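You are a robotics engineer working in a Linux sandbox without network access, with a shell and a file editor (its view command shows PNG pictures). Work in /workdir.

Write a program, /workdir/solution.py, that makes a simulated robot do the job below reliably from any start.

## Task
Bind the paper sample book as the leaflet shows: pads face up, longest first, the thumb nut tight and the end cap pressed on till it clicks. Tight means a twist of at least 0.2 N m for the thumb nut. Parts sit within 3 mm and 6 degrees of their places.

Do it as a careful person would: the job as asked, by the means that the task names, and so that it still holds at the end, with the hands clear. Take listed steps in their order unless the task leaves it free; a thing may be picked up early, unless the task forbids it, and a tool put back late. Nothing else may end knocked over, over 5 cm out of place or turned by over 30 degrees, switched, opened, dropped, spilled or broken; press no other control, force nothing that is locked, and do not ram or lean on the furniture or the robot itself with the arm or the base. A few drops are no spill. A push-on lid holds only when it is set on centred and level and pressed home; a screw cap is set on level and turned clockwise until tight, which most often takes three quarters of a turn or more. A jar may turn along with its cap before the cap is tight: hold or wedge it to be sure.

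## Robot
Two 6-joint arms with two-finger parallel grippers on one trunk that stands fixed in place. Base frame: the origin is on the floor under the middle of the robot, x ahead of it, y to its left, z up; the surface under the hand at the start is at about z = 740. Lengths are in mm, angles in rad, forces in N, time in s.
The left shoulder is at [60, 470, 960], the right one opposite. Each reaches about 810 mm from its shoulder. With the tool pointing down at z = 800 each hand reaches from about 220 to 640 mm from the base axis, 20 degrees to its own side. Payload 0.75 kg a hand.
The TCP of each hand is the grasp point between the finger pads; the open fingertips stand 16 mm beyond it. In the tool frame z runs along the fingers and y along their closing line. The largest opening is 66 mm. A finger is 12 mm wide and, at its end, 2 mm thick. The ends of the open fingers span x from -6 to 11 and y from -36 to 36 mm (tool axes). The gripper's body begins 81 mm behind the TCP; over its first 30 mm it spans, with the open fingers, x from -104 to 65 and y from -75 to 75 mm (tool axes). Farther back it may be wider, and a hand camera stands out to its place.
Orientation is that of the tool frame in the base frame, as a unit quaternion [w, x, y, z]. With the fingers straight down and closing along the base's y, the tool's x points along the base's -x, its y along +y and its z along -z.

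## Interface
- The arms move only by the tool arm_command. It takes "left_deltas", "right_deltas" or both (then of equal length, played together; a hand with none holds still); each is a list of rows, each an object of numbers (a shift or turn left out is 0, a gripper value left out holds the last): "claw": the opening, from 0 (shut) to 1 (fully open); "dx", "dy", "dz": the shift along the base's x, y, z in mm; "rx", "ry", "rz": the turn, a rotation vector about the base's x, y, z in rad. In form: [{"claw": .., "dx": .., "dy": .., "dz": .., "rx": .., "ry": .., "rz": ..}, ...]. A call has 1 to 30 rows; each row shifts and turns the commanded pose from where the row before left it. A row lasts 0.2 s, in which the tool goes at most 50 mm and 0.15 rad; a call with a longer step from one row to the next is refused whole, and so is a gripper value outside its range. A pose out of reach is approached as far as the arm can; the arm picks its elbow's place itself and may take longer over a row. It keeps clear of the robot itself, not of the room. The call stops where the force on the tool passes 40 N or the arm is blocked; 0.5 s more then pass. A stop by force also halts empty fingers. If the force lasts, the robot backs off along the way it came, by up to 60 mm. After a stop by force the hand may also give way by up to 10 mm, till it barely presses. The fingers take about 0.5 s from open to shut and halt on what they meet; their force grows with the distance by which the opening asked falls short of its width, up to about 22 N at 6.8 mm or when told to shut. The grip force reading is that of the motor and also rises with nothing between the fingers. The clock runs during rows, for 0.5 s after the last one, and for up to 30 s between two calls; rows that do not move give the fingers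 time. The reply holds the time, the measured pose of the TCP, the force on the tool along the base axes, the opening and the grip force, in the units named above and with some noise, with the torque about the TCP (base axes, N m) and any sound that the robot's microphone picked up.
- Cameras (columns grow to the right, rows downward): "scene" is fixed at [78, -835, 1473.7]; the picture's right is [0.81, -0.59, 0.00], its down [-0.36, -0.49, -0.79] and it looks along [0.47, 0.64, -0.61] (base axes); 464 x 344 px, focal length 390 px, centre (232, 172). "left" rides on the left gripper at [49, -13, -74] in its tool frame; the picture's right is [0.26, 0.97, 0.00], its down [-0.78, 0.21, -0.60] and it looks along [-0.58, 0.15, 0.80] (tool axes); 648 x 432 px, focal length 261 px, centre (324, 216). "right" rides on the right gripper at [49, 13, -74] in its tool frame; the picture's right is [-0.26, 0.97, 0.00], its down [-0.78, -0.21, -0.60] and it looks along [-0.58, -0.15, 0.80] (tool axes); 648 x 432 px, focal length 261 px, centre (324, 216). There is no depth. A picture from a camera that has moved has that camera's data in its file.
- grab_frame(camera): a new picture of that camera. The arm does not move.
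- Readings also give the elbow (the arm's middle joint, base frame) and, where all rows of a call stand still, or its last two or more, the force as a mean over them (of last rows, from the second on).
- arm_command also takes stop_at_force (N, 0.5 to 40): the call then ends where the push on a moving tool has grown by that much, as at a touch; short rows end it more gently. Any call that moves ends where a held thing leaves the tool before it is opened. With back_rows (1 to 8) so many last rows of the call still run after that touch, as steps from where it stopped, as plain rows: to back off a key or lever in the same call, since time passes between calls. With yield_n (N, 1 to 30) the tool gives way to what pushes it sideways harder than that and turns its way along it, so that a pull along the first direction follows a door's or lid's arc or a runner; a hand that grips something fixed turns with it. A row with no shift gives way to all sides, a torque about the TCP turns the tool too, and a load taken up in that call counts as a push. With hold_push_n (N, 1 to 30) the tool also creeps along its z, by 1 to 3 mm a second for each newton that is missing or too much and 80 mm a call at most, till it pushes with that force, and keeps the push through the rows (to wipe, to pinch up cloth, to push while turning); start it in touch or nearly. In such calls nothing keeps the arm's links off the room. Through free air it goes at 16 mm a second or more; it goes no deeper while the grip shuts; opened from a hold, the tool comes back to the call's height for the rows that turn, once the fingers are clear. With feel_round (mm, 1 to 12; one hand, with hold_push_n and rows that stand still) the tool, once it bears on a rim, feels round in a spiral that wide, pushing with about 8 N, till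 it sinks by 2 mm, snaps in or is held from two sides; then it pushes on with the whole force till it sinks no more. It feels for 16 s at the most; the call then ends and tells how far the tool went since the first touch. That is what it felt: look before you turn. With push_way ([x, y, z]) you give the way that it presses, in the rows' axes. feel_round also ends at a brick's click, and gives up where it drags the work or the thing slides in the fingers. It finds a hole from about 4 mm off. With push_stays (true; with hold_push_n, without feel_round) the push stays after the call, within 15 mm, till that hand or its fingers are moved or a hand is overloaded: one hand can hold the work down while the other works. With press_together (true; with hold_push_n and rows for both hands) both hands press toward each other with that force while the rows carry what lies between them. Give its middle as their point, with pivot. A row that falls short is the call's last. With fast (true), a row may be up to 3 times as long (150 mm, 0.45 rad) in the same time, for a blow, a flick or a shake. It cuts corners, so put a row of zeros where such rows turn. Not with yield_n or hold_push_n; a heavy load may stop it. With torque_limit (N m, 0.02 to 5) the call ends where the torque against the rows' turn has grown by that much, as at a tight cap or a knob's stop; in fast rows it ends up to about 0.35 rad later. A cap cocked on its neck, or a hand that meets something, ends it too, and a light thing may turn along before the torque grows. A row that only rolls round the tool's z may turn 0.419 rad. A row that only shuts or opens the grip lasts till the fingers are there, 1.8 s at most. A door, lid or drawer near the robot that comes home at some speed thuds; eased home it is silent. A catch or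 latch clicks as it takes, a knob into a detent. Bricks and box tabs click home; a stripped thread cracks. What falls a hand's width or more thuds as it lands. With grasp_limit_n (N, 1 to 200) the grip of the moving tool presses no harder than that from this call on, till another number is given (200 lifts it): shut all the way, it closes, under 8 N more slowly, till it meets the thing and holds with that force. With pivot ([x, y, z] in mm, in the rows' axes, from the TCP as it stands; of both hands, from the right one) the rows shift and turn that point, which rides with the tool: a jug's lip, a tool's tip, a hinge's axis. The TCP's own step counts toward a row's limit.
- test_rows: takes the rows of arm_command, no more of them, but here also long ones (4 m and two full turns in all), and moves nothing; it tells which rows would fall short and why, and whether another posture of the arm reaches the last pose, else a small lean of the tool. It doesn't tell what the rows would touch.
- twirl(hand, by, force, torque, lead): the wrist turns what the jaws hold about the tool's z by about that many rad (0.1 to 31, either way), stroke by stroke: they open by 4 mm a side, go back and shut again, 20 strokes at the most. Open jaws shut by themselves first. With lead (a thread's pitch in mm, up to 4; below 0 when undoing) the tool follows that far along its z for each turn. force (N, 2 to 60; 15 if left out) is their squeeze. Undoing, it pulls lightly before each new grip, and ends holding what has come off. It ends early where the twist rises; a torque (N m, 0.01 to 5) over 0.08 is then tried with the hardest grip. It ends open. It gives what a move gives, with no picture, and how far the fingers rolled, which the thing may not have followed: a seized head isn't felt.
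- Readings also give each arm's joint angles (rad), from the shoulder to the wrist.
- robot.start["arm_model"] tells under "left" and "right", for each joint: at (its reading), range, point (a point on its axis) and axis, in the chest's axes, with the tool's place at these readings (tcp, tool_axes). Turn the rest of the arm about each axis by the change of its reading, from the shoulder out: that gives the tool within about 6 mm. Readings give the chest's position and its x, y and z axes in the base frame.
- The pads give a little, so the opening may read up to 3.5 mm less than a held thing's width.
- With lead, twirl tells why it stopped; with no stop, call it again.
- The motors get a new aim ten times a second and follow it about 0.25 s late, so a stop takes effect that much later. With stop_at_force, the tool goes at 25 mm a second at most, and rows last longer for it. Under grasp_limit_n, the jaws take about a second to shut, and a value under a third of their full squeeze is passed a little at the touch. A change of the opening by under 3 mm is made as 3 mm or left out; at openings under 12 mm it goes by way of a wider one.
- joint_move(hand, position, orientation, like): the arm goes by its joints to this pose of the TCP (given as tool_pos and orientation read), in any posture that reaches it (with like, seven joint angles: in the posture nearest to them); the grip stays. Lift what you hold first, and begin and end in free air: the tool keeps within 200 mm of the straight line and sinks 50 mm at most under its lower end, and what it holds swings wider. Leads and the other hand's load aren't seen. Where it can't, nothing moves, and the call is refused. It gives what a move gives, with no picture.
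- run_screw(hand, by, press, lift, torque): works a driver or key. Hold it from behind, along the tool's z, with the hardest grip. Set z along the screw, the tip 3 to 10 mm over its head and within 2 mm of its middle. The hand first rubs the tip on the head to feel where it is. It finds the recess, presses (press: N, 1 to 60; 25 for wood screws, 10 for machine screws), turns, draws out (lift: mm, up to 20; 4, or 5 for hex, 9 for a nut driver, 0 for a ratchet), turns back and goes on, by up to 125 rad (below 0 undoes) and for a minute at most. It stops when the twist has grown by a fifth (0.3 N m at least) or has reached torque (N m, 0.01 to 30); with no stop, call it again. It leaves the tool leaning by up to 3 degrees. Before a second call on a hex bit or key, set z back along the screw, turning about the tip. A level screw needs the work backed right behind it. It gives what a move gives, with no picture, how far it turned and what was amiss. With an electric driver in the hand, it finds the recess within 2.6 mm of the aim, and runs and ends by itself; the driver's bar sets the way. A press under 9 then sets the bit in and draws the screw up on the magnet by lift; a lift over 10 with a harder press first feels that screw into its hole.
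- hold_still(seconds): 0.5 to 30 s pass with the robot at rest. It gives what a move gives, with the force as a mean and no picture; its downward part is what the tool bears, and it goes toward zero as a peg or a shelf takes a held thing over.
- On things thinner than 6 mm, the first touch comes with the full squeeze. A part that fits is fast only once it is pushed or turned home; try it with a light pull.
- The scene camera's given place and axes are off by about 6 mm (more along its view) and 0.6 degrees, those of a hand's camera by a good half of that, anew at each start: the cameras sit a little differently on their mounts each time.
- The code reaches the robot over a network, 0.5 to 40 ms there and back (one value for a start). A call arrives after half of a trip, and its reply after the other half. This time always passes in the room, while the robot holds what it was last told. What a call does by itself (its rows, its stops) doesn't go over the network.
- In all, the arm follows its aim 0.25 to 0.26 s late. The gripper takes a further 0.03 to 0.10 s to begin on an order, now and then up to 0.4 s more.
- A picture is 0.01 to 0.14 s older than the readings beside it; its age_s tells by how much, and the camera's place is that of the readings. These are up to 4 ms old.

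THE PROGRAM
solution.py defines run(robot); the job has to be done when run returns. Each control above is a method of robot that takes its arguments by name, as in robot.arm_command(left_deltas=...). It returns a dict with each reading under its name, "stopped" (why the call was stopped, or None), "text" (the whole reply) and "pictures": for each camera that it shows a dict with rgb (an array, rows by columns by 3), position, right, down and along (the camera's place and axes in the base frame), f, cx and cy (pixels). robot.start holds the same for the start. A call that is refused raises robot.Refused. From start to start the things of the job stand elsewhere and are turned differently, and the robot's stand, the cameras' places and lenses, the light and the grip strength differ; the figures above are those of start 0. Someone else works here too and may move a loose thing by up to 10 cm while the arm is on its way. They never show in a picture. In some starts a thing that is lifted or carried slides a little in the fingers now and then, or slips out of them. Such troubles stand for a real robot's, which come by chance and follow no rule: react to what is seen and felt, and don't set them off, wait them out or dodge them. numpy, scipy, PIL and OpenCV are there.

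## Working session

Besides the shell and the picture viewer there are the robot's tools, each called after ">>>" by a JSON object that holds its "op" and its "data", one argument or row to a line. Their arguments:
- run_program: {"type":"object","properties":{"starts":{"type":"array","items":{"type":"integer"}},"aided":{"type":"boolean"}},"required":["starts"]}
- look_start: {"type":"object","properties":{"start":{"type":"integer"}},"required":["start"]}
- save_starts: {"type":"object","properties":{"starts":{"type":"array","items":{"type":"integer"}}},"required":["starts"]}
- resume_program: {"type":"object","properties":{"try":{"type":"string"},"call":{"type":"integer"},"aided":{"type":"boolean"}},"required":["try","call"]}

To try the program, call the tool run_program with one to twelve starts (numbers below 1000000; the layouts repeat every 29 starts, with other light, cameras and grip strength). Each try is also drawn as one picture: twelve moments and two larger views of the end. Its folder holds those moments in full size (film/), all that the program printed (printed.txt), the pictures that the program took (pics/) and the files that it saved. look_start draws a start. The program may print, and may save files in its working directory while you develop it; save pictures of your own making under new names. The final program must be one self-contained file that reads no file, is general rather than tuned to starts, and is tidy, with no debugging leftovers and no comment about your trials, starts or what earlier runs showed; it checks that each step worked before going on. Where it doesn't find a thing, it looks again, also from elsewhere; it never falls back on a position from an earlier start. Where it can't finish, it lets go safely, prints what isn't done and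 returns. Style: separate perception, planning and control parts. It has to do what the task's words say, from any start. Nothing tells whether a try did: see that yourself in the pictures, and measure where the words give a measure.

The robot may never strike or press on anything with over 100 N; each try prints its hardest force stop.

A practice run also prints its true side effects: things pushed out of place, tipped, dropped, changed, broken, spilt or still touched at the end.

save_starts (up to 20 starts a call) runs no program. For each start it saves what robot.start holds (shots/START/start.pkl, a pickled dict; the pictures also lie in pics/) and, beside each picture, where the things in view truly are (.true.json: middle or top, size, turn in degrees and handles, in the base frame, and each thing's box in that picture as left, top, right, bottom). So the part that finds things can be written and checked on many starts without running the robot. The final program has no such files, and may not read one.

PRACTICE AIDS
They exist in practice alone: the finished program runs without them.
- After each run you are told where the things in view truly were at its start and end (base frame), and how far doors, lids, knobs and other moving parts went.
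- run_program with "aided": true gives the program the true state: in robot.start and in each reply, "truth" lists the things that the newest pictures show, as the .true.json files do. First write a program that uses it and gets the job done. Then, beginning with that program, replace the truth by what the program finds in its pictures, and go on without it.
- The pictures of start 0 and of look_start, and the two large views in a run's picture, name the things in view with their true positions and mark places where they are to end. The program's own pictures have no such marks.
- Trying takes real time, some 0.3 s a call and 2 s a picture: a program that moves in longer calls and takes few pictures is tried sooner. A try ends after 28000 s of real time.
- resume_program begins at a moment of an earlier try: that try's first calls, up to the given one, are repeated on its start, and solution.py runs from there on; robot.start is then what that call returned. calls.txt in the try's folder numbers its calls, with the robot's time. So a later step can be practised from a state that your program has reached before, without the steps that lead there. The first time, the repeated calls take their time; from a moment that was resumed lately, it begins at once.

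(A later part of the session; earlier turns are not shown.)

View /workdir/v/m.png

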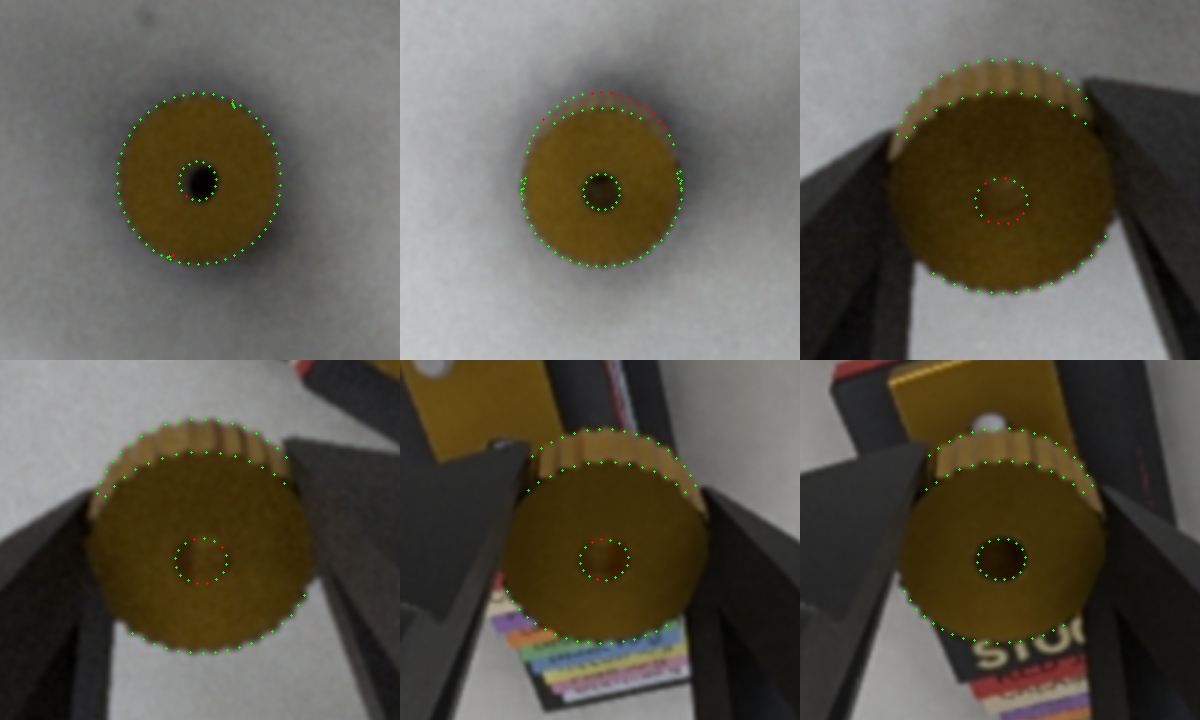

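```bash
cd /workdir; wc -l src/*.py; cat src/p10_geometry.py src/p20_things.py
```

```text
  178 src/p10_geometry.py
  159 src/p20_things.py
  355 src/p30_perception.py
  116 src/p40_world.py
  130 src/p45_eyes.py
  373 src/p50_planning.py
  173 src/p60_control.py
  489 src/p70_task.py
 1973 total
"""Binds the paper sample book: pads, cover and clamp plate on the posts, then nut and end cap."""

import copy
from contextlib import suppress
from dataclasses import dataclass
from itertools import product

import cv2
import numpy as np
from scipy.spatial.transform import Rotation

# =============================================================================
# Geometry.  Lengths in mm, angles in rad, poses as 4 x 4 matrices.
# =============================================================================

UP = np.array([0.0, 0.0, 1.0])


def rotation(vector):
    return cv2.Rodrigues(np.array(vector, float))[0]


def pose(turn=None, place=(0.0, 0.0, 0.0)):
    T = np.eye(4)
    if turn is not None:
        T[:3, :3] = turn
    T[:3, 3] = place
    return T


def shift(x=0.0, y=0.0, z=0.0):
    return pose(None, (x, y, z))


def spin(axis, angle):
    """Turn(s) about coordinate axis 0, 1 or 2; angle may be an array."""
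    angle = np.asarray(angle, float)
    T = np.zeros(angle.shape + (4, 4))
    i, j = (axis + 1) % 3, (axis + 2) % 3
    T[..., axis, axis] = T[..., 3, 3] = 1.0
    T[..., i, i] = T[..., j, j] = np.cos(angle)
    T[..., j, i] = np.sin(angle)
    T[..., i, j] = -T[..., j, i]
    return T


def level(x, y, z, yaw):
    return shift(x, y, z) @ spin(2, yaw)


def from_axes(axes, place):
    """Pose from three axes that are only nearly orthonormal."""
    u, _, vt = np.linalg.svd(np.transpose(axes))
    return pose(u @ vt, place)


def inverse(T):
    out = np.zeros_like(T)
    R = np.swapaxes(T[..., :3, :3], -1, -2)
    out[..., :3, :3] = R
    out[..., :3, 3] = -(R @ T[..., :3, 3:])[..., 0]
    out[..., 3, 3] = 1.0
    return out


def carry(T, points):
    return points @ T[:3, :3].T + T[:3, 3]


def heading(T):
    return np.arctan2(T[..., 1, 0], T[..., 0, 0])


def slope(T):
    """Angle between a pose's z axis and the vertical."""
    return float(np.arccos(np.clip(T[2, 2], -1.0, 1.0)))


def wrap(angle):
    return (angle + np.pi) % (2 * np.pi) - np.pi


def length(v):
    return np.linalg.norm(v, axis=-1)


def unit(v):
    return v / np.maximum(length(v), 1e-9)[..., None]


def difference(A, B):
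    """Shift and rotation vector, in the base's axes, that take pose B to pose A."""
    turn = Rotation.from_matrix(A[:3, :3] @ B[:3, :3].T).as_rotvec()
    return np.r_[A[:3, 3] - B[:3, 3], turn]


def nudged(T, step):
    """Inverse of difference: pose T shifted and turned in the base's axes."""
    return pose(rotation(step[3:]) @ T[:3, :3], T[:3, 3] + step[:3])


def blend(A, B, share):
    return nudged(A, difference(B, A) * share)


class Chain:
    """Kinematics of one arm: waist, shoulder, elbow and a roll-pitch-roll wrist.

    Joint angles are those of the right arm; the left arm's readings are mirrored into them.
    """

    JOINTS = [0, 1, 3, 4, 5, 6]
    AXES = (2, 1, 1, 2, 1, 2)

    def __init__(self, model, chest):
        points = np.array(model["point"])[self.JOINTS] + chest[2] * UP
        mirror = np.sign(model["axis"][0][2])
        self.signs = np.array([mirror, 1, 1, mirror, 1, mirror])
        self.limits = np.array(model["range"])[self.JOINTS]
        self.zero = np.zeros(6)
        self.base = shift(*points[1])
        upper = points[2] - points[1]
        self.upper = length(upper)
        self.fore = length(points[4] - points[2])
        self.hand = shift(z=length(model["tcp"] + chest[2] * UP - points[4]))
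        at = self.angles(model["at"])
        self.crook = np.arctan2(upper[0] * np.cos(at[0]) + upper[1] * np.sin(at[0]), upper[2]) - at[1]

    def angles(self, reading):
        return np.array(reading)[self.JOINTS] * self.signs

    def reading(self, q):
        return np.insert(q * self.signs, 2, 0.0).tolist()

    def corrected(self, errors):
        """This arm with errors in its joints' zeros, its base, its links and its hand."""
        other = copy.copy(self)
        other.zero = errors[:6]
        other.base = nudged(self.base, errors[6:12])
        other.upper, other.fore = self.upper + errors[12], self.fore + errors[13]
        other.hand = self.hand @ nudged(np.eye(4), errors[14:20] + errors[20:26])
        return other

    def frames(self, q):
        """Frames of the six joints and of the tool."""
        links = [np.eye(4)] * 6
        links[2] = shift(self.upper * np.sin(self.crook), 0.0, self.upper * np.cos(self.crook))
        links[3] = shift(z=self.fore)
        T, out = self.base, []
        for link, axis, angle in zip(links, self.AXES, q + self.zero):
            T = T @ link @ spin(axis, angle)
            out.append(T)
        return out + [T @ self.hand]

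    def tool(self, q):
        return self.frames(q)[-1]

    def jacobian(self, q):
        frames = self.frames(q)
        axes = np.array([F[:3, k] for F, k in zip(frames, self.AXES)])
        levers = frames[-1][:3, 3] - np.array([F[:3, 3] for F in frames[:6]])
        return np.vstack([np.cross(axes, levers).T, axes.T])

    def solve(self, T):
        """Elbow-up joint angles for tool pose(s) T, and how much reach (mm) is left over."""
        T = inverse(self.base) @ T @ inverse(self.hand)
        wrist = T[..., :3, 3]
        a, b = self.upper, self.fore
        span = np.clip(length(wrist), 50.0, a + b - 0.01)
        bend = np.arccos((span * span - a * a - b * b) / (2 * a * b))
        lift = np.arctan2(b * np.sin(bend), a + b * np.cos(bend))
        waist = np.arctan2(wrist[..., 1], wrist[..., 0])
        shoulder = np.arctan2(length(wrist[..., :2]), wrist[..., 2]) - lift - self.crook
        elbow = bend + self.crook
        W = inverse(spin(2, waist) @ spin(1, shoulder + elbow)) @ T
        q = np.stack([waist, shoulder, elbow, np.arctan2(W[..., 1, 2], W[..., 0, 2]),
                      np.arccos(np.clip(W[..., 2, 2], -1, 1)), np.arctan2(W[..., 2, 1], -W[..., 2, 0])], axis=-1)
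        return wrap(q - self.zero), a + b - length(wrist)


# =============================================================================
# The things of the job, as the leaflet shows them.  A part's frame lies on its
# underside at its first hole, with x toward its far end.  The stand's frame
# lies on its base at the tall post, so a bound part is just raised from there.
# =============================================================================

TABLE = 740.0
REST = TABLE + 12.0
POST_PITCH = 28.0
BASE = 14.0
TALL_POST = 100.0
SHORT_POST = 73.0
WORK_AREA = np.array([[230.0, -760.0], [810.0, 540.0]])


@dataclass(frozen=True)
class Colour:
    """Log ratios red/green and green/blue and a range of brightness, all relative to the table's."""
    red: float
    yellow: float
    spread: float
    darkest: float = 0.15
    lightest: float = 4.0
    glint: "Colour" = None

    def likeness(self, rgb):
        rgb = rgb + 0.024
        off = np.hypot(np.log(rgb[..., 0] / rgb[..., 1]) - self.red, np.log(rgb[..., 1] / rgb[..., 2]) - self.yellow)
        light = rgb.mean(axis=-1)
        like = 1.0 / (1.0 + (off / self.spread) ** 4 + (self.darkest / light) ** 8 + (light / self.lightest) ** 8)
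        return np.maximum(like, self.glint.likeness(rgb)) if self.glint else like


BLACK = Colour(0.0, 0.0, 0.25, 0.0, 0.5)
BRASS = Colour(0.26, 1.05, 0.28, 0.1, glint=Colour(0.1, 0.6, 0.45, 1.05))
STEEL = Colour(0.0, 0.0, 0.2, 0.1)
WOOD = Colour(0.24, 0.3, 0.12, 0.12)
BARE = Colour(0.0, 0.0, 0.06, 0.42)


class Solid:
    """An upright prism on the x axis: a box, or a rod where no width is given."""

    def __init__(self, colour, back, front, bottom, top, width=None, bevel=0.0, knurl=0.0, trust=1.0):
        self.colour, self.round, self.bevel, self.knurl = colour, width is None, bevel, knurl
        half = (front - back if self.round else width) / 2
        self.low, self.high = np.array([back, -half, bottom]), np.array([front, half, top])
        self.middle = (self.low + self.high) / 2
        if self.round:
            self.normals = circle(int(np.clip(4 * half, 16, 53)))
            self.rim = self.middle * [1, 1, 0] + half * self.normals
            self.weights = np.full(len(self.rim), trust)
        else:
            corners = np.array([[back, -half, 0], [front, -half, 0], [front, half, 0], [back, half, 0]])
            sides = [np.linspace(a, b, int(length(b - a) / 3) + 4)[1:-1] for a, b in zip(corners, np.roll(corners, -1, 0))]
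            self.rim = np.vstack(sides)
            counts = np.array([len(side) for side in sides])
            self.normals = np.repeat([[0.0, -1, 0], [1, 0, 0], [0, 1, 0], [-1, 0, 0]], counts, axis=0)
            self.weights = trust * np.repeat(np.minimum(1.0, 18.0 / counts), counts)  # a side's samples share errors

    def skin(self):
        """Points that stand for it as an obstacle: its top, and the axis of a tall one."""
        axis = np.linspace(self.middle * [1, 1, 0], self.middle * [1, 1, 0] + self.high[2] * UP, 12)
        if self.round:
            return np.vstack([self.rim[::2] + self.high[2] * UP, axis])
        xs, ys = (np.linspace(a, b, int((b - a) / 9) + 2) for a, b in zip(self.low[:2], self.high[:2]))
        return np.array(list(product(xs, ys, [self.high[2]])))

    def outside(self, points):
        """How far points lie outside this solid's box."""
        return np.maximum(self.low - points, points - self.high).max(axis=-1)

    def hides(self, eye, points):
        """Which points lie behind or in this solid's box, seen from the eye."""
        way = points - eye
        way = np.where(np.abs(way) < 1e-6, 1e-6, way)
        a, b = (self.low - eye) / way, (self.high - eye) / way
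        enter, leave = np.minimum(a, b).max(axis=1), np.maximum(a, b).min(axis=1)
        return (enter < leave) & (enter < 1.0 - 1.0 / length(way)) & (leave > 0.0)


def circle(count):
    angles = np.arange(count) * 2 * np.pi / count
    return np.c_[np.cos(angles), np.sin(angles), np.zeros(count)]


@dataclass(eq=False)
class Thing:
    name: str
    solids: list
    holes: tuple = ()
    bore: float = 3.45
    labelled: bool = False

    @property
    def body(self):
        return self.solids[0]

    @property
    def is_stand(self):
        return len(self.solids) > 1

    @property
    def size(self):
        return self.body.high - self.body.low

    def twin(self, T, like):
        """Of the poses in which a round or symmetric thing looks as at T, the one nearest to another."""
        turn = heading(inverse(T) @ like)
        if not self.body.round:
            turn = np.pi * np.round(turn / np.pi)
        return T @ shift(self.body.middle[0]) @ spin(2, turn) @ shift(-self.body.middle[0])

    def face(self):
        """Points on the plain part of its top."""
        body = self.body
        if body.round:
            return 0.6 * body.rim + body.high[2] * UP
        xs = np.arange(body.low[0] + 4.0, body.high[0] - (14.0 if self.labelled else 3.0), 6.0)
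        return np.array([[x, y * body.high[1], body.high[2]] for x in xs for y in (-0.88, -0.5, 0.5, 0.88)])


def slab(name, colour, long, width=48.0, thick=7.0, labelled=True):
    return Thing(name, [Solid(colour, -14.0, long - 14.0, 0.0, thick, width)], (0.0, POST_PITCH), labelled=labelled)


STAND = Thing("stand", [Solid(BLACK, -24.9, 165.4, -BASE, 0.0, 69.7, bevel=0.5),
                        Solid(STEEL, -3.0, 3.0, 0.0, TALL_POST, bevel=0.1),
                        Solid(STEEL, POST_PITCH - 3.0, POST_PITCH + 3.0, 0.0, SHORT_POST, bevel=0.1)])
PLATE = slab("clamp plate", BRASS, 56.0, 26.0, 6.0, labelled=False)
SLABS = [slab("white pad", Colour(-0.01, -0.075, 0.04, 0.5), 168.0),
         slab("pink pad", Colour(0.28, -0.18, 0.13), 157.0),
         slab("yellow pad", Colour(0.01, 0.64, 0.17), 146.0),
         slab("blue pad", Colour(-0.24, -0.28, 0.15), 135.0),
         slab("green pad", Colour(-0.32, 0.32, 0.14), 124.0),
         slab("orange pad", Colour(0.40, 0.64, 0.17), 113.0),
         slab("purple pad", Colour(0.21, -0.44, 0.14), 102.0),
         slab("cream pad", Colour(0.05, 0.14, 0.07, 0.5), 91.0),
         slab("red pad", Colour(0.89, 0.04, 0.25, 0.1), 80.0),
         slab("cover board", BLACK, 70.0, thick=5.0),
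         PLATE]
NUT = Thing("thumb nut", [Solid(BRASS, -13.25, 13.25, 4.5, 14.0, knurl=0.4)], (0.0,), bore=3.0)  # its head
CAP = Thing("end cap", [Solid(BLACK, -7.5, 7.5, 0.0, 16.0, bevel=3.0)])
POST = Thing("post", [Solid(STEEL, -3.0, 3.0, 0.0, 26.0)])  # the piece by which the stand is dragged
PARTS = SLABS + [NUT, CAP]
THINGS = [STAND] + PARTS
SEATS = dict(zip(SLABS + [NUT], np.cumsum([0.0] + [part.size[2] for part in SLABS])))
SEATS[CAP] = TALL_POST - 9.0
THREAD_START = SEATS[NUT] + 6.0  # the nut slides down the post this far
LOAD = len(STAND.solids)  # which of a loaded stand's solids is the uppermost part


def loaded_stand(top):
    """The stand as it looks with a part uppermost; that part has some play on the posts."""
    (back, _, _), (front, half, thick) = top.body.low, top.body.high
    solid = Solid(top.body.colour, back, front, SEATS[top], SEATS[top] + thick, 2 * half, trust=0.15)
    return Thing(STAND.name, STAND.solids + [solid])
```

```bash
cd /workdir; cat src/p30_perception.py
```

```text
# =============================================================================
# Perception: pictures of the hand cameras, and things fitted to their edges.
# =============================================================================

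# Silhouette of a finger in the tool frame (y counts outward from the jaw's face):
# start, end, outward direction and number of samples of each straight piece.
FINGER_OUTLINE = [((7.65, 2.2, 15.8), (16.6, 21.0, -28.0), (1.0, 0.0, 0.0), 24),
                  ((6.5, 0.08, 15.5), (0.0, -0.07, 15.2), (0.0, -1.0, 0.2), 6),
                  ((-2.2, 0.08, 14.5), (-22.2, 5.65, -40.56), (-1.0, 0.0, 0.0), 24)]
FINGERTIP = np.array([2.5, 0.0, 15.5])
EDGE_NOISE = 0.7  # px, with room for errors that neighbouring samples share
OUTLINE, FOOT, CREASE, HOLE = range(4)


@dataclass
class Edges:
    """Samples of a thing's edges in its own frame."""
    points: np.ndarray
    tangents: np.ndarray
    outward: np.ndarray
    kinds: np.ndarray
    solids: np.ndarray
    weights: np.ndarray

    @staticmethod
    def joined(pieces):
        def column(k, shape):
            return np.concatenate([np.broadcast_to(p[k], (len(p[0]),) + shape) for p in pieces])
        return Edges(*(column(k, (3,) if k < 3 else ()) for k in range(6)))

    @property
    def outline(self):
        return (self.kinds <= FOOT) & ((self.solids == 0) | (self.solids == LOAD))

    def only(self, which):
        return Edges(*(column[which] for column in vars(self).values()))


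def edges_of(thing, eye, focal):
    """The edges that a thing shows to an eye, which is given in the thing's frame."""
    pieces = []
    for k, solid in enumerate(thing.solids):
        top, bottom = solid.rim + solid.high[2] * UP, solid.rim + solid.low[2] * UP
        normals, tangents = solid.normals, np.cross(UP, solid.normals)
        facing = ((eye - top) * normals).sum(axis=1)
        side_pixels = (solid.high[2] - solid.low[2]) * facing * focal / ((eye - top) ** 2).sum(axis=1)
        far, near = facing <= 0, (facing > 0) & (k == 0)
        wide = (side_pixels > 3.5) & (solid.bevel == 0.0)
        top += solid.bevel * (unit(np.cross(tangents, eye - top)) - normals - UP)
        pieces += [(top[far], tangents[far], normals[far], OUTLINE, k, solid.weights[far]),
                   (bottom[near], tangents[near], -UP, FOOT, k, 0.2 * solid.weights[near]),
                   (top[wide], tangents[wide], normals[wide], CREASE, k, 0.5 * solid.weights[wide])]
        if solid.round:
            heights = np.arange(solid.low[2] + 1.5, solid.high[2] - solid.bevel, 2.5)
            for sign in (1.0, -1.0):
                side = sign * unit(np.cross(UP, eye - solid.middle))
                flank = solid.middle * [1, 1, 0] + solid.high[1] * side + heights[:, None] * UP
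                pieces.append((flank, UP, side, OUTLINE, k, min(1.0, 15.0 / len(flank))))
    ring = circle(16)
    for x in thing.holes:
        pieces.append((thing.bore * ring + [x, 0.0, thing.body.high[2]], np.cross(UP, ring), -ring, HOLE, 0, 1.0))
    edges = Edges.joined(pieces)
    if thing.labelled:
        edges = edges.only((edges.points[:, 0] < thing.body.high[0] - 1.0) | (edges.kinds != CREASE))
    return edges


def finger_edges(opening):
    pieces = []
    for mirror in (np.array([1.0, 1.0, 1.0]), np.array([1.0, -1.0, 1.0])):
        for start, end, outward, count in FINGER_OUTLINE:
            points = np.linspace(start, end, count + 4)[2:-2] + [0.0, opening / 2, 0.0]
            pieces.append((points * mirror, unit(np.subtract(end, start)) * mirror, outward * mirror, OUTLINE, 0, 1.0))
    return Edges.joined(pieces)


class View:
    """What a hand camera at a given pose can see."""

    def __init__(self, shot, camera):
        self.camera = camera
        self.focal = shot["f"]
        self.centre = np.array([shot["cx"], shot["cy"]]) - 0.5
        self.clear = np.zeros(shot["rgb"].shape[:2], np.uint8)
        self.clear[4:-4, 4:-4] = 1

    @property
    def eye(self):
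        return self.camera[:3, 3]

    def project(self, points):
        seen = carry(inverse(self.camera), points)
        return self.focal * seen[..., :2] / np.maximum(seen[..., 2:], 1.0) + self.centre

    def cast(self, pixels, z):
        """Where the pixels' rays meet the level z."""
        rays = np.c_[(pixels - self.centre) / self.focal, np.ones(len(pixels))] @ self.camera[:3, :3].T
        return self.eye + rays * ((z - self.eye[2]) / np.minimum(rays[:, 2:], -0.02))

    def mask_fingers(self, tool, opening):
        (tip, top, _, _), _, (corner, bottom, _, _) = FINGER_OUTLINE
        outline = np.array([np.add(top, 0.55 * np.subtract(top, tip)), tip, corner, bottom]) + [0.0, opening / 2, 0.0]
        hidden = np.zeros_like(self.clear)
        for mirror in (1.0, -1.0):
            pixels = self.project(carry(tool, outline * [1.0, mirror, 1.0]))
            beyond = [pixels[-1] + [0, 500], pixels[0] + [0, 900]]
            cv2.fillPoly(hidden, [np.vstack([pixels, beyond]).round().astype(np.int32)], 1)
        self.clear &= 1 - cv2.dilate(hidden, np.ones((7, 7), np.uint8))

    def shows(self, points, others=()):
        """Which points are in the picture and not behind the fingers or other (thing, pose) pairs."""
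        pixels = np.clip(self.project(points).round(), 0, np.array(self.clear.shape[::-1]) - 1).astype(int)
        shown = self.clear[pixels[:, 1], pixels[:, 0]] > 0
        for thing, T in others:
            own = inverse(T)
            for solid in thing.solids:
                shown &= ~solid.hides(carry(own, self.eye), carry(own, points))
        return shown

    def edges(self, thing, T, screens):
        """The edges of a thing at T that are in view, and their share of its outline."""
        edges = edges_of(thing, carry(inverse(T), self.eye), self.focal)
        shown = self.shows(carry(T, edges.points), screens(T))
        return edges.only(shown), shown[edges.outline].mean()

    def normals(self, edges, T):
        """The edges' pixels, and the outward normals there."""
        at = self.project(carry(T, edges.points))
        across = unit(self.project(carry(T, edges.points + 0.2 * edges.tangents)) - at)[:, ::-1] * [1.0, -1.0]
        outward = self.project(carry(T, edges.points + 0.2 * edges.outward)) - at
        return at, across * np.sign((outward * across).sum(axis=1))[:, None]

    def sensitivity(self, points, normals, T):
        """How far edge points move along their normals in the picture as the pose T is nudged."""
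        seen = carry(inverse(self.camera), points)
        depth = np.maximum(seen[:, 2:], 1.0)
        slopes = np.c_[normals, -(normals * seen[:, :2]).sum(axis=1, keepdims=True) / depth] * self.focal / depth
        slopes = slopes @ self.camera[:3, :3].T
        return np.c_[slopes, np.cross(points - T[:3, 3], slopes)]

    def doubt(self, thing, T, screens):
        """How poorly this view would place a level thing at T, or the stand's tall post's tip, in mm."""
        edges, share = self.edges(thing, T, screens)
        centre = T @ shift(z=TALL_POST * thing.is_stand)
        J = self.sensitivity(carry(T, edges.points), self.normals(edges, T)[1], centre)
        weights = edges.weights * np.where(edges.solids > 0, 0.3, 1.0) / EDGE_NOISE ** 2
        prior = np.diag(np.array([10.0, 10.0, 2.0, 0.015, 0.015, 0.001 if thing.body.round else 0.1]) ** -2.0)
        spread = np.diag(np.linalg.inv(J.T @ (J * weights[:, None]) + prior))
        return np.sqrt(spread[:2].sum() + 0.1 * spread[2] + 30.0 ** 2 * spread[5]) + 0.5 * (1.0 - share) ** 2


class Picture(View):
    """A hand camera's picture, scaled so that the bare table reads 1 in each channel."""

    def __init__(self, shot, camera, white):
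        super().__init__(shot, camera)
        self.image = cv2.GaussianBlur(shot["rgb"].astype(np.float32), (0, 0), 0.6) / white

    def balance(self):
        """Scales the picture by the table's colour in it, where enough of that shows; gives the factor."""
        pixels = np.argwhere(self.clear[::4, ::4])[:, ::-1] * 4
        spots = self.cast(pixels, TABLE)[:, :2]
        pixels = pixels[((spots > WORK_AREA[0] + 50) & (spots < WORK_AREA[1] - 130)).all(axis=1)]
        if self.eye[2] < TABLE + 260.0 or len(pixels) < 1500:
            return np.ones(3, np.float32)
        colours = self.image[pixels[:, 1], pixels[:, 0]]
        light = colours.mean(axis=1)
        table = np.median(colours[light > 0.7 * np.percentile(light, 90)], axis=0)
        self.image /= table
        return table

    def colours(self, pixels):
        grid = pixels.reshape(len(pixels), -1, 2).astype(np.float32)
        found = cv2.remap(self.image, grid, None, cv2.INTER_LINEAR, borderMode=cv2.BORDER_REPLICATE)
        return found.reshape(pixels.shape[:-1] + (3,))

    def trace(self, edges, colours, T, reach):
        """Looks across each edge for a change of colour: normals, places along them, and which were found."""
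        at, across = self.normals(edges, T)
        steps = np.arange(-reach - 2.5, reach + 2.51, 0.5)
        line = at[:, None] + steps[:, None] * across[:, None]
        along = across[:, ::-1] * [1.0, -1.0] * np.where(edges.kinds == HOLE, 0.3, 1.0)[:, None]
        profile = sum(self.colours(line + k * along[:, None]) for k in (-1, 0, 1)) / 3
        like = np.zeros(profile.shape[:2])
        for k, colour in enumerate(colours):
            like[edges.solids == k] = colour.likeness(profile[edges.solids == k])
        change = length(profile[:, 2:] - profile[:, :-2])
        before, peak, after = change[:, 2:-4], change[:, 3:-3], change[:, 4:-2]
        inside, outside = like[:, :-8], like[:, 8:] * (edges.kinds <= FOOT)[:, None]
        steps = steps[4:-4]
        merit = (np.minimum(peak, 0.15) * ((peak >= before) & (peak > after)) * (0.05 + inside) * (1.0 - 0.7 * outside)
                 * np.exp(-0.5 * (steps / reach) ** 2))
        best = np.arange(len(at)), merit.argmax(axis=1)
        bend = np.minimum((before - 2 * peak + after)[best], -1e-6)
        offsets = steps[best[1]] + np.clip(0.25 * (before - after)[best] / bend, -0.25, 0.25)
        return across, (at * across).sum(axis=1) + offsets, (merit[best] > 0.004) & (peak[best] > 0.02)

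    def align(self, edges_at, colours, guess, prior, reaches, ragged=0.0):
        """Moves a pose, of which a guess and its information are given, till its edges lie on the picture's."""
        T = guess
        for reach in reaches:
            edges = edges_at(T)
            if len(edges.points) < 8:
                return None
            normals, places, found = self.trace(edges, colours, T, reach)
            for scale in np.maximum(0.35 + ragged, reach * np.array([0.4, 0.25, 0.15, 0.1])):
                points = carry(T, edges.points)
                misses = places - (self.project(points) * normals).sum(axis=1)
                J = self.sensitivity(points, normals, T)
                weights = found * edges.weights / (1.0 + (misses / scale) ** 2) / max(EDGE_NOISE, 2 * scale) ** 2
                information = J.T @ (J * weights[:, None])
                pull = J.T @ (weights * misses)
                step = np.linalg.solve(information + prior, pull - prior @ difference(T, guess))
                T = nudged(T, step)
        matched = found & (np.abs(misses) < np.where((edges.kinds == FOOT) | (edges.solids == LOAD), 1.9, 0.9) + ragged)
        return Sighting(T, information, pull - information @ step, edges, matched)

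    def fit(self, thing, guess, spread, screens, axes=np.eye(3)):
        """Fits a thing within a spread, in the given axes, of a guess; screens gives what may hide it at a pose."""
        slack = 1.5 * min(12.0, max(spread[:3])) + 0.4 * max(spread[3:]) * thing.size[0] * (not thing.body.round)
        scale = self.focal / length(guess[:3, 3] - self.eye)
        reach, ragged = np.clip(slack * scale, 3.0, 18.0), thing.body.knurl * scale
        reaches = [r for r in (reach, reach / 2, reach / 4) if r >= 3.0] + [2.0 + ragged] * 2
        colours = [solid.colour for solid in thing.solids]
        root = np.kron(np.eye(2), axes) / spread
        sighting = self.align(lambda T: self.edges(thing, T, screens)[0], colours, guess, root @ root.T, reaches, ragged)
        return sighting and self.judge(thing, sighting, screens)

    def judge(self, thing, sighting, screens):
        """Rates a fit by its outline, its colour, and its holes or posts."""
        body, edges, T = thing.body, sighting.edges, sighting.pose
        others = screens(T)
        face = carry(T, thing.face())
        face = face[np.all([self.shows(face + 2.5 * way, others) for way in circle(4)], axis=0)]
        if edges.outline.sum() < 8 or len(face) < 3 * (not thing.is_stand):
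            return None
        fill = body.colour.likeness(self.colours(self.project(face))).mean() if len(face) > 2 else 1.0
        rim = edges.points[edges.outline & (edges.solids == 0)]
        around = carry(T, rim + 5.0 * unit((rim - body.middle) / thing.size * [1, 1, 0.3]))
        around = around[self.shows(around, others)]
        sighting.spill = body.colour.likeness(self.colours(self.project(around))).mean() if len(around) > 2 else 0.0
        sighting.share = self.edges(thing, T, screens)[1]
        matched, ends = sighting.matched[edges.outline], np.abs(edges.tangents[edges.outline, 1]) > 0.5
        sides = [matched[side].mean() for side in (ends, ~ends) if side.sum() >= 6 and not body.round]
        sighting.score = (matched.mean() + min(sides, default=matched.mean())) / 2 * min(1.0, fill / 0.8)
        marks = [sighting.matched[edges.solids > 0].mean()] if (edges.solids > 0).sum() >= 10 else []
        for x in thing.holes:
            spots = carry(T, np.vstack([1.5 * circle(4), 7.0 * circle(8)]) + [x, 0.0, body.high[2]])
            if self.shows(spots[:4], others).all():
                colours = np.log(self.colours(self.project(spots)) + 0.03)
                marks.append(min(1.0, np.median(length(colours[:4] - np.median(colours[4:], axis=0))) / 0.6))
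        plain = not (thing.holes or thing.is_stand)
        sighting.marks = (sighting.score * (1.0 - sighting.spill)) ** 3 if plain else min(marks, default=0.0)
        return sighting

    def guesses(self, thing, body, purity):
        """Rough poses for a thing, from the patches that have the colour of one of its solids."""
        size = body.high - body.low
        z = TABLE + BASE if thing.is_stand else TABLE if body.round else (TABLE + REST) / 2
        mask = ((body.colour.likeness(cv2.blur(self.image, (3, 3))) > purity) & self.clear).astype(np.uint8)
        mask = cv2.morphologyEx(mask, cv2.MORPH_OPEN, np.ones((3, 3), np.uint8))
        for contour in cv2.findContours(mask, cv2.RETR_EXTERNAL, cv2.CHAIN_APPROX_NONE)[0]:
            spots = self.cast(contour[:, 0], z + body.low[2] + 0.7 * size[2])[:, :2].astype(np.float32)
            centre, sides, angle = cv2.minAreaRect(spots)
            filled = cv2.contourArea(cv2.convexHull(spots)) / size[:2].prod()
            if not (0.22 < filled < 2.5 and (WORK_AREA[0] < centre).all() and (centre < WORK_AREA[1]).all()):
                continue
            for quarter in range(1 if body.round else 4):
                slack = size[:2] - (sides[::-1] if quarter % 2 else sides)
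                if (slack < -10.0 - 0.25 * size[:2] - body.round * size[2]).any():
                    continue
                middle = level(*centre, z, np.radians(angle) + quarter * np.pi / 2)
                for dx, dy in product(*([0.0] if gap < 12.0 else [-gap / 2, gap / 2] for gap in slack)):
                    yield middle @ shift(dx - body.middle[0], dy)

    def search(self, thing, screens, share):
        """The best sure sighting of a thing, with that share of it in view, anywhere in the picture."""
        spread = [14.0, 14.0, 20.0] + [0.2 if thing is PLATE else 0.05] * 2 + [0.08]
        for purity, body in product((0.5, 0.9), thing.solids[:1] + thing.solids[LOAD:]):
            sure = []
            for guess in self.guesses(thing, body, purity):
                if self.edges(thing, guess, screens)[1] > share - 0.15:
                    sighting = self.fit(thing, guess, spread, screens)
                    if sighting and sighting.sure and sighting.share > share and abs(sighting.pose[2, 3] - guess[2, 3]) < 45.0:
                        sure.append(sighting)
            if sure:
                return max(sure, key=lambda sighting: sighting.merit)
        return None

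    def rails(self):
        """Points on the wooden rests in the picture."""
        wood = cv2.erode(((WOOD.likeness(cv2.blur(self.image, (3, 3))) > 0.5) & self.clear).astype(np.uint8), None)
        spots = self.cast(np.argwhere(wood[::2, ::2])[:, ::-1] * 2, REST - 1.0)
        return np.unique(np.round(spots / 3.0) * 3.0, axis=0) * [1, 1, 0] + REST * UP

    def fit_fingers(self, tool, opening):
        edges = finger_edges(opening)
        return self.align(lambda T: edges.only(self.shows(carry(T, edges.points))), [BLACK], tool,
                          np.diag(np.repeat([3.0, 0.006], 3) ** -2.0), (45, 30, 15, 8, 4, 2, 2))


@dataclass
class Sighting:
    pose: np.ndarray
    information: np.ndarray  # what the edges alone tell about the pose
    pull: np.ndarray  # which way they would move it still
    edges: Edges
    matched: np.ndarray
    share: float = 0.0  # of its outline that is in view
    score: float = 0.0  # for its outline and its colour
    spill: float = 0.0  # how much of its colour there is outside it
    marks: float = 0.0  # for its holes or posts

    @property
    def merit(self):
        return self.score * (0.3 + 0.7 * self.marks) * (1.0 - self.spill)

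    @property
    def fair(self):
        """Good enough for a thing that was expected there."""
        return self.score > 0.55 and self.share > 0.12

    @property
    def sure(self):
        return self.score * (1.0 - self.spill) > 0.55 and self.share > 0.3 and self.marks > 0.45


class Floor:
    """A map of where the table has been seen bare."""

    CELL = 4.0

    def __init__(self):
        xs, ys = (np.arange(a - 60.0, b, self.CELL) for a, b in WORK_AREA.T)
        self.cells = np.stack(np.broadcast_arrays(xs[:, None], ys[None], TABLE), axis=-1)
        self.bare = np.zeros(self.cells.shape[:2], np.uint8)
        self.seen_from = np.full(self.bare.shape, 620.0)

    def note(self, picture):
        distance = length(self.cells - picture.eye)
        better = picture.shows(self.cells.reshape(-1, 3)).reshape(distance.shape) & (distance < self.seen_from)
        self.bare[better] = BARE.likeness(picture.colours(picture.project(self.cells)))[better] > 0.4
        self.seen_from[better] = distance[better]

    def index(self, points):
        cell = ((points[..., :2] - self.cells[0, 0, :2]) / self.CELL).round().astype(int)
        return tuple(np.clip(cell[..., k], 0, self.bare.shape[k] - 1) for k in (0, 1))

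    def room(self, points, obstacles):
        """Distance from each point to the nearest place that is not bare or holds an obstacle."""
        free = cv2.medianBlur(self.bare, 3)
        free[self.index(obstacles)] = 0
        return self.CELL * cv2.distanceTransform(free, cv2.DIST_L2, 5)[self.index(points)]
```

```bash
cd /workdir; cat src/p40_world.py src/p45_eyes.py
```

```text
class World:
    """Where the things are and how the arms truly stand: one Kalman filter, fed with sightings.

    Each arm has the errors of Chain.corrected; the last six change as the arm moves about.
    """

    ARM_SPREAD = np.array([0.02, 0.03, 0.03, 0.05, 0.03, 0.07] + [4.0] * 3 + [0.012, 0.012, 0.0] + [2.0] * 2
                          + [0.4] * 3 + [0.002] * 3 + [0.45] * 3 + [0.003] * 3)
    UNKNOWN = np.array([60.0] * 3 + [0.6] * 3)
    MODEL_ERROR = np.array([0.1] * 3 + [0.0015] * 3)
    BLUR = 0.003  # rad by which a thing may look too big or too small, and so too near or too far

    def __init__(self, chains):
        self.nominal = chains
        self.errors = {hand: np.zeros(26) for hand in chains}
        self.mounts = {}
        self.postures = {}
        self.poses = {}
        self.floors = {**dict.fromkeys(PARTS, TABLE), **dict.fromkeys(SLABS[:-1], REST), STAND: TABLE + BASE}  # the likeliest
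        self.slots = {hand: np.arange(26) + 26 * k for k, hand in enumerate(chains)}
        self.slots.update({thing: np.arange(6) + 26 * len(chains) + 6 * k for k, thing in enumerate(THINGS)})
        self.P = np.diag(np.r_[np.tile(self.ARM_SPREAD, len(chains)), np.tile(self.UNKNOWN, len(THINGS))] ** 2)

    def chain(self, hand):
        return self.nominal[hand].corrected(self.errors[hand])

    def camera(self, hand):
        return self.chain(hand).tool(self.postures[hand]) @ self.mounts[hand]

    def moved(self, hand, q):
        """The arm looks from a new posture: what was learned about the last spot fades."""
        keep = np.exp(-length(q - self.postures.get(hand, q)) / 0.8 - 0.03)
        self.postures[hand] = q
        local = self.slots[hand][20:]
        self.errors[hand][20:] *= keep
        self.P[local] *= keep
        self.P[:, local] *= keep
        self.P[local, local] += (1.0 - keep ** 2) * self.ARM_SPREAD[20:] ** 2

    def put(self, thing, T, spread):
        """Starts anew with a thing at about this pose."""
        slot = self.slots[thing]
        self.poses[thing] = T
        self.P[slot], self.P[:, slot] = 0.0, 0.0
        self.P[slot, slot] = np.square(spread)

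    def loosen(self, thing, spread):
        slot = self.slots[thing]
        self.P[slot, slot] += np.square(spread)

    def forget(self, thing):
        self.poses.pop(thing, None)

    def dependence(self, hand, thing, T):
        """How the pose in which a thing appears to the camera depends on the filter's state."""
        q = self.postures[hand]
        held = inverse(self.chain(hand).tool(q)) @ T
        H = np.zeros((6, len(self.P)))
        H[:, self.slots[thing]] = np.eye(6)
        for column, step in zip(self.slots[hand], np.eye(26) * 1e-4):
            H[:, column] = -1e4 * difference(self.nominal[hand].corrected(self.errors[hand] + step).tool(q) @ held, T)
        return H

    def spread(self, hand, thing):
        H = self.dependence(hand, thing, self.poses[thing])
        return np.sqrt(np.diag(H @ self.P @ H.T))

    def correct(self, H, surprise, R, gate=np.inf):
        """A Kalman step, unless the surprise is beyond the gate."""
        S = H @ self.P @ H.T + R
        if surprise @ np.linalg.solve(S, surprise) > gate:
            return False
        gain = np.linalg.solve(S, H @ self.P).T
        step = gain @ surprise
        self.P -= gain @ H @ self.P
        self.P = (self.P + self.P.T) / 2
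        for hand in self.errors:
            self.errors[hand] += step[self.slots[hand]]
        for thing in self.poses:
            self.poses[thing] = nudged(self.poses[thing], step[self.slots[thing]])
        return True

    def observe(self, hand, thing, sighting):
        """Takes in a sighting; where it contradicts what was known, the thing has moved."""
        noise = np.linalg.inv(sighting.information + np.diag(self.UNKNOWN ** -2.0))
        R = noise + np.diag(self.MODEL_ERROR ** 2)
        H = self.dependence(hand, thing, sighting.pose)
        seen = sighting.pose
        ray = carry(seen, thing.body.middle) - self.camera(hand)[:3, 3]
        R[:3, :3] += np.outer(ray, ray) * (ray @ ray) * self.BLUR ** 2 / thing.size[:2].prod()
        if thing in self.poses and (thing.body.round or thing is PLATE):
            self.poses[thing] = thing.twin(self.poses[thing], seen)
        if thing not in self.poses or not self.correct(
                H, difference(seen, self.poses[thing]) + noise @ sighting.pull, R, 45.0):
            own = self.slots[hand]  # or else the arm is not quite as thought
            self.P[own, own] += (thing in self.poses) * (np.repeat([0.1, 0.0, 2.0], [14, 6, 6]) * self.ARM_SPREAD) ** 2
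            self.put(thing, seen, self.UNKNOWN)
            self.correct(H, noise @ sighting.pull, R)
        for known in self.poses:
            self.settle(known)

    def settle(self, thing):
        """A thing that may well lie level on the table or on a rest does so, and the stand always."""
        slot, rows = self.slots[thing], np.eye(len(self.P))
        gate = np.inf if thing is STAND else 14.0
        if self.P[slot[3], slot[3]] > 0.002 ** 2:
            tilt = np.cross(self.poses[thing][:3, 2], UP)
            tilt *= slope(self.poses[thing]) / max(length(tilt), 1e-9)
            if not self.correct(rows[slot[3:5]], tilt[:2], np.eye(2) * 0.001 ** 2, gate):
                return
        floor = self.floors[thing]
        for z, doubt in ((floor, 2.5 if thing is PLATE else np.inf), (TABLE + REST - floor, 1.0)):
            if 0.2 ** 2 < self.P[slot[2], slot[2]] < doubt ** 2:
                self.correct(rows[slot[2:3]], z - self.poses[thing][2:3, 3], np.eye(1) * 0.15 ** 2, gate)


class Eyes:
    """Takes pictures and keeps the world up to date: loose things, held parts and bound ones."""

    def __init__(self, robot, world, arms):
        self.robot, self.world, self.arms = robot, world, arms
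        self.bound = {}  # part: its pose on the stand
        self.floor = Floor()
        self.rails = np.zeros((0, 3))  # points on the rests near the part in work
        self.shots, self.whites = {}, {}
        for hand, arm in arms.items():
            shot = self.shots[hand] = robot.start["pictures"][hand]
            white = np.percentile(shot["rgb"][:150], 70, axis=(0, 1)).astype(np.float32)
            picture = Picture(shot, from_axes([shot["right"], shot["down"], shot["along"]], shot["position"]), white)
            self.whites[hand] = [white * picture.balance()]
            world.mounts[hand] = inverse(picture.fit_fingers(arm.tool(), arm.opening).pose) @ picture.camera

    def places(self):
        """All known (thing, pose) pairs."""
        poses = dict(self.world.poses)
        if STAND in poses:
            poses.update({part: poses[STAND] @ T for part, T in self.bound.items()})
        poses.update({arm.held: arm.tool() @ arm.grip for arm in self.arms.values() if arm.held})
        return list(poses.items())

    def look_of(self, thing):
        slabs = [part for part in self.bound if part in SLABS]
        return loaded_stand(slabs[-1]) if thing is STAND and slabs else thing

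    def screens(self, thing, arm, tool=None):
        """Gives, for a pose of the thing, the things that may hide it from this arm's camera."""
        fixed = [(arm.held, (arm.tool() if tool is None else tool) @ arm.grip)] if arm.held not in (None, thing) else []
        if thing is STAND:
            return lambda T: fixed + [(part, T @ seat) for part, seat in self.bound.items()]
        fixed += [(other, T) for other, T in self.places() if other is not thing and (other is STAND or other in self.bound)]
        return lambda T: fixed

    def view(self, arm):
        view = View(self.shots[arm.hand], arm.tool() @ self.world.mounts[arm.hand])
        view.mask_fingers(arm.tool(), arm.opening)
        return view

    def picture(self, arm):
        hand = arm.hand
        arm.come_to_rest()
        shot = self.robot.grab_frame(camera=hand)["pictures"][hand]
        self.world.moved(hand, arm.q)
        white = np.median(self.whites[hand], axis=0)
        picture = Picture(shot, self.world.camera(hand), white)
        picture.mask_fingers(arm.tool(), arm.opening)
        if not arm.held:
            self.whites[hand].append(white * picture.balance())
        return picture

    def expected(self, arm, picture, thing):
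        """A fit of a thing near where it is thought to be."""
        spread = self.world.spread(arm.hand, thing) + np.array([2.0] * 3 + [0.01] * 3)
        return picture.fit(self.look_of(thing), self.world.poses[thing], np.minimum(spread, [12.0] * 3 + [0.15] * 3),
                           self.screens(thing, arm))

    def accept(self, arm, picture, thing, sighting):
        self.world.observe(arm.hand, thing, sighting)
        picture.camera = self.world.camera(arm.hand)

    def locate(self, arm, picture, thing, strict=False):
        """Looks for a loose thing, first where it was and then, if it should show there, in the whole picture."""
        look, sighting = self.look_of(thing), None
        if thing in self.world.poses:
            if picture.shows(carry(self.world.poses[thing], thing.body.rim)).mean() < (0.6 if strict else 0.1):
                return False
            sighting = self.expected(arm, picture, thing)
        if not (sighting and (sighting.sure or sighting.score > 0.85)):
            elsewhere = picture.search(look, self.screens(thing, arm), 0.8 if strict and look is thing else 0.3)
            if elsewhere and thing is STAND and thing in self.world.poses:
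                turned = abs(wrap(heading(elsewhere.pose) - heading(self.world.poses[thing])))
                elsewhere = elsewhere if turned < 2.4 else None  # else its ends are mixed up
            sighting = max(filter(None, [sighting, elsewhere]), key=lambda s: s.merit, default=None)
        if not (sighting and (sighting.sure if strict else sighting.fair)):
            return False
        self.accept(arm, picture, thing, sighting)
        return True

    def survey(self, arm, picture, things):
        for thing in things:
            if thing not in self.bound and all(thing is not other.held for other in self.arms.values()):
                self.locate(arm, picture, thing, strict=True)

    def confirm(self, arm, picture, thing):
        """Takes in a thing where it shows about where it was; tells whether it does."""
        sighting = self.expected(arm, picture, thing)
        seen = bool(sighting and sighting.share > 0.06 and sighting.score > 0.75)
        if seen:
            self.accept(arm, picture, thing, sighting)
        return seen

    def follow_stand(self, arm, picture, pushed=(0.0, 0.0)):
        """Takes in where the stand has got to, which a part on its post may have pushed, as far as it shows."""
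        far = length(pushed)
        if far > 1.5:
            self.world.poses[STAND] = self.world.poses[STAND] @ shift(*pushed)
        self.world.loosen(STAND, [0.7, 0.7, 0.0, 0.0, 0.0, 0.01 + far / 100.0])
        self.confirm(arm, picture, STAND)

    def measure_grip(self, arm, picture):
        """Finds how the held part sits in the fingers; only a clearly better fit shows that it has slid or turned."""
        part, tool = arm.held, arm.tool()
        pivot = tool @ shift(*FINGERTIP)
        kept, slid = [0.3] * 3 + [0.005] * 3, [2.5, 0.8, 2.5, 0.015, 0.02 if part.body.round else 0.06, 0.015]
        trials = [(np.zeros(3), kept), (np.zeros(3), slid)]
        if not part.body.round:
            trials += [((0.0, pitch, 0.0), slid) for pitch in (0.2, -0.2, 0.45, -0.45)]
            trials += [(yaw * arm.grip[:3, 2], [2.5, 1.5, 2.5, 0.04, 0.06, 0.04]) for yaw in (0.06, -0.06, 0.14, -0.14)]
        best = None
        for turn, spread in trials:
            guess = pivot @ pose(rotation(turn)) @ inverse(pivot) @ tool @ arm.grip
            sighting = picture.fit(part, guess, spread, self.screens(part, arm), tool[:3, :3])
            if sighting and sighting.score > (best.score + 0.08 if best else 0.0):
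                best = sighting
            if best and best.score > (0.92 if spread is kept else 0.8):
                break
        if best and best.fair:
            arm.grip = inverse(tool) @ best.pose
        return bool(best and best.fair)

    def on_stand(self, arm, picture, part, guess, spread):
        """The pose in the stand's frame in which a part is seen near a guess, if it is."""
        stand = self.world.poses[STAND]
        sighting = picture.fit(part, stand @ guess, spread, self.screens(part, arm))
        return inverse(stand) @ sighting.pose if sighting and sighting.score > 0.45 else None
```

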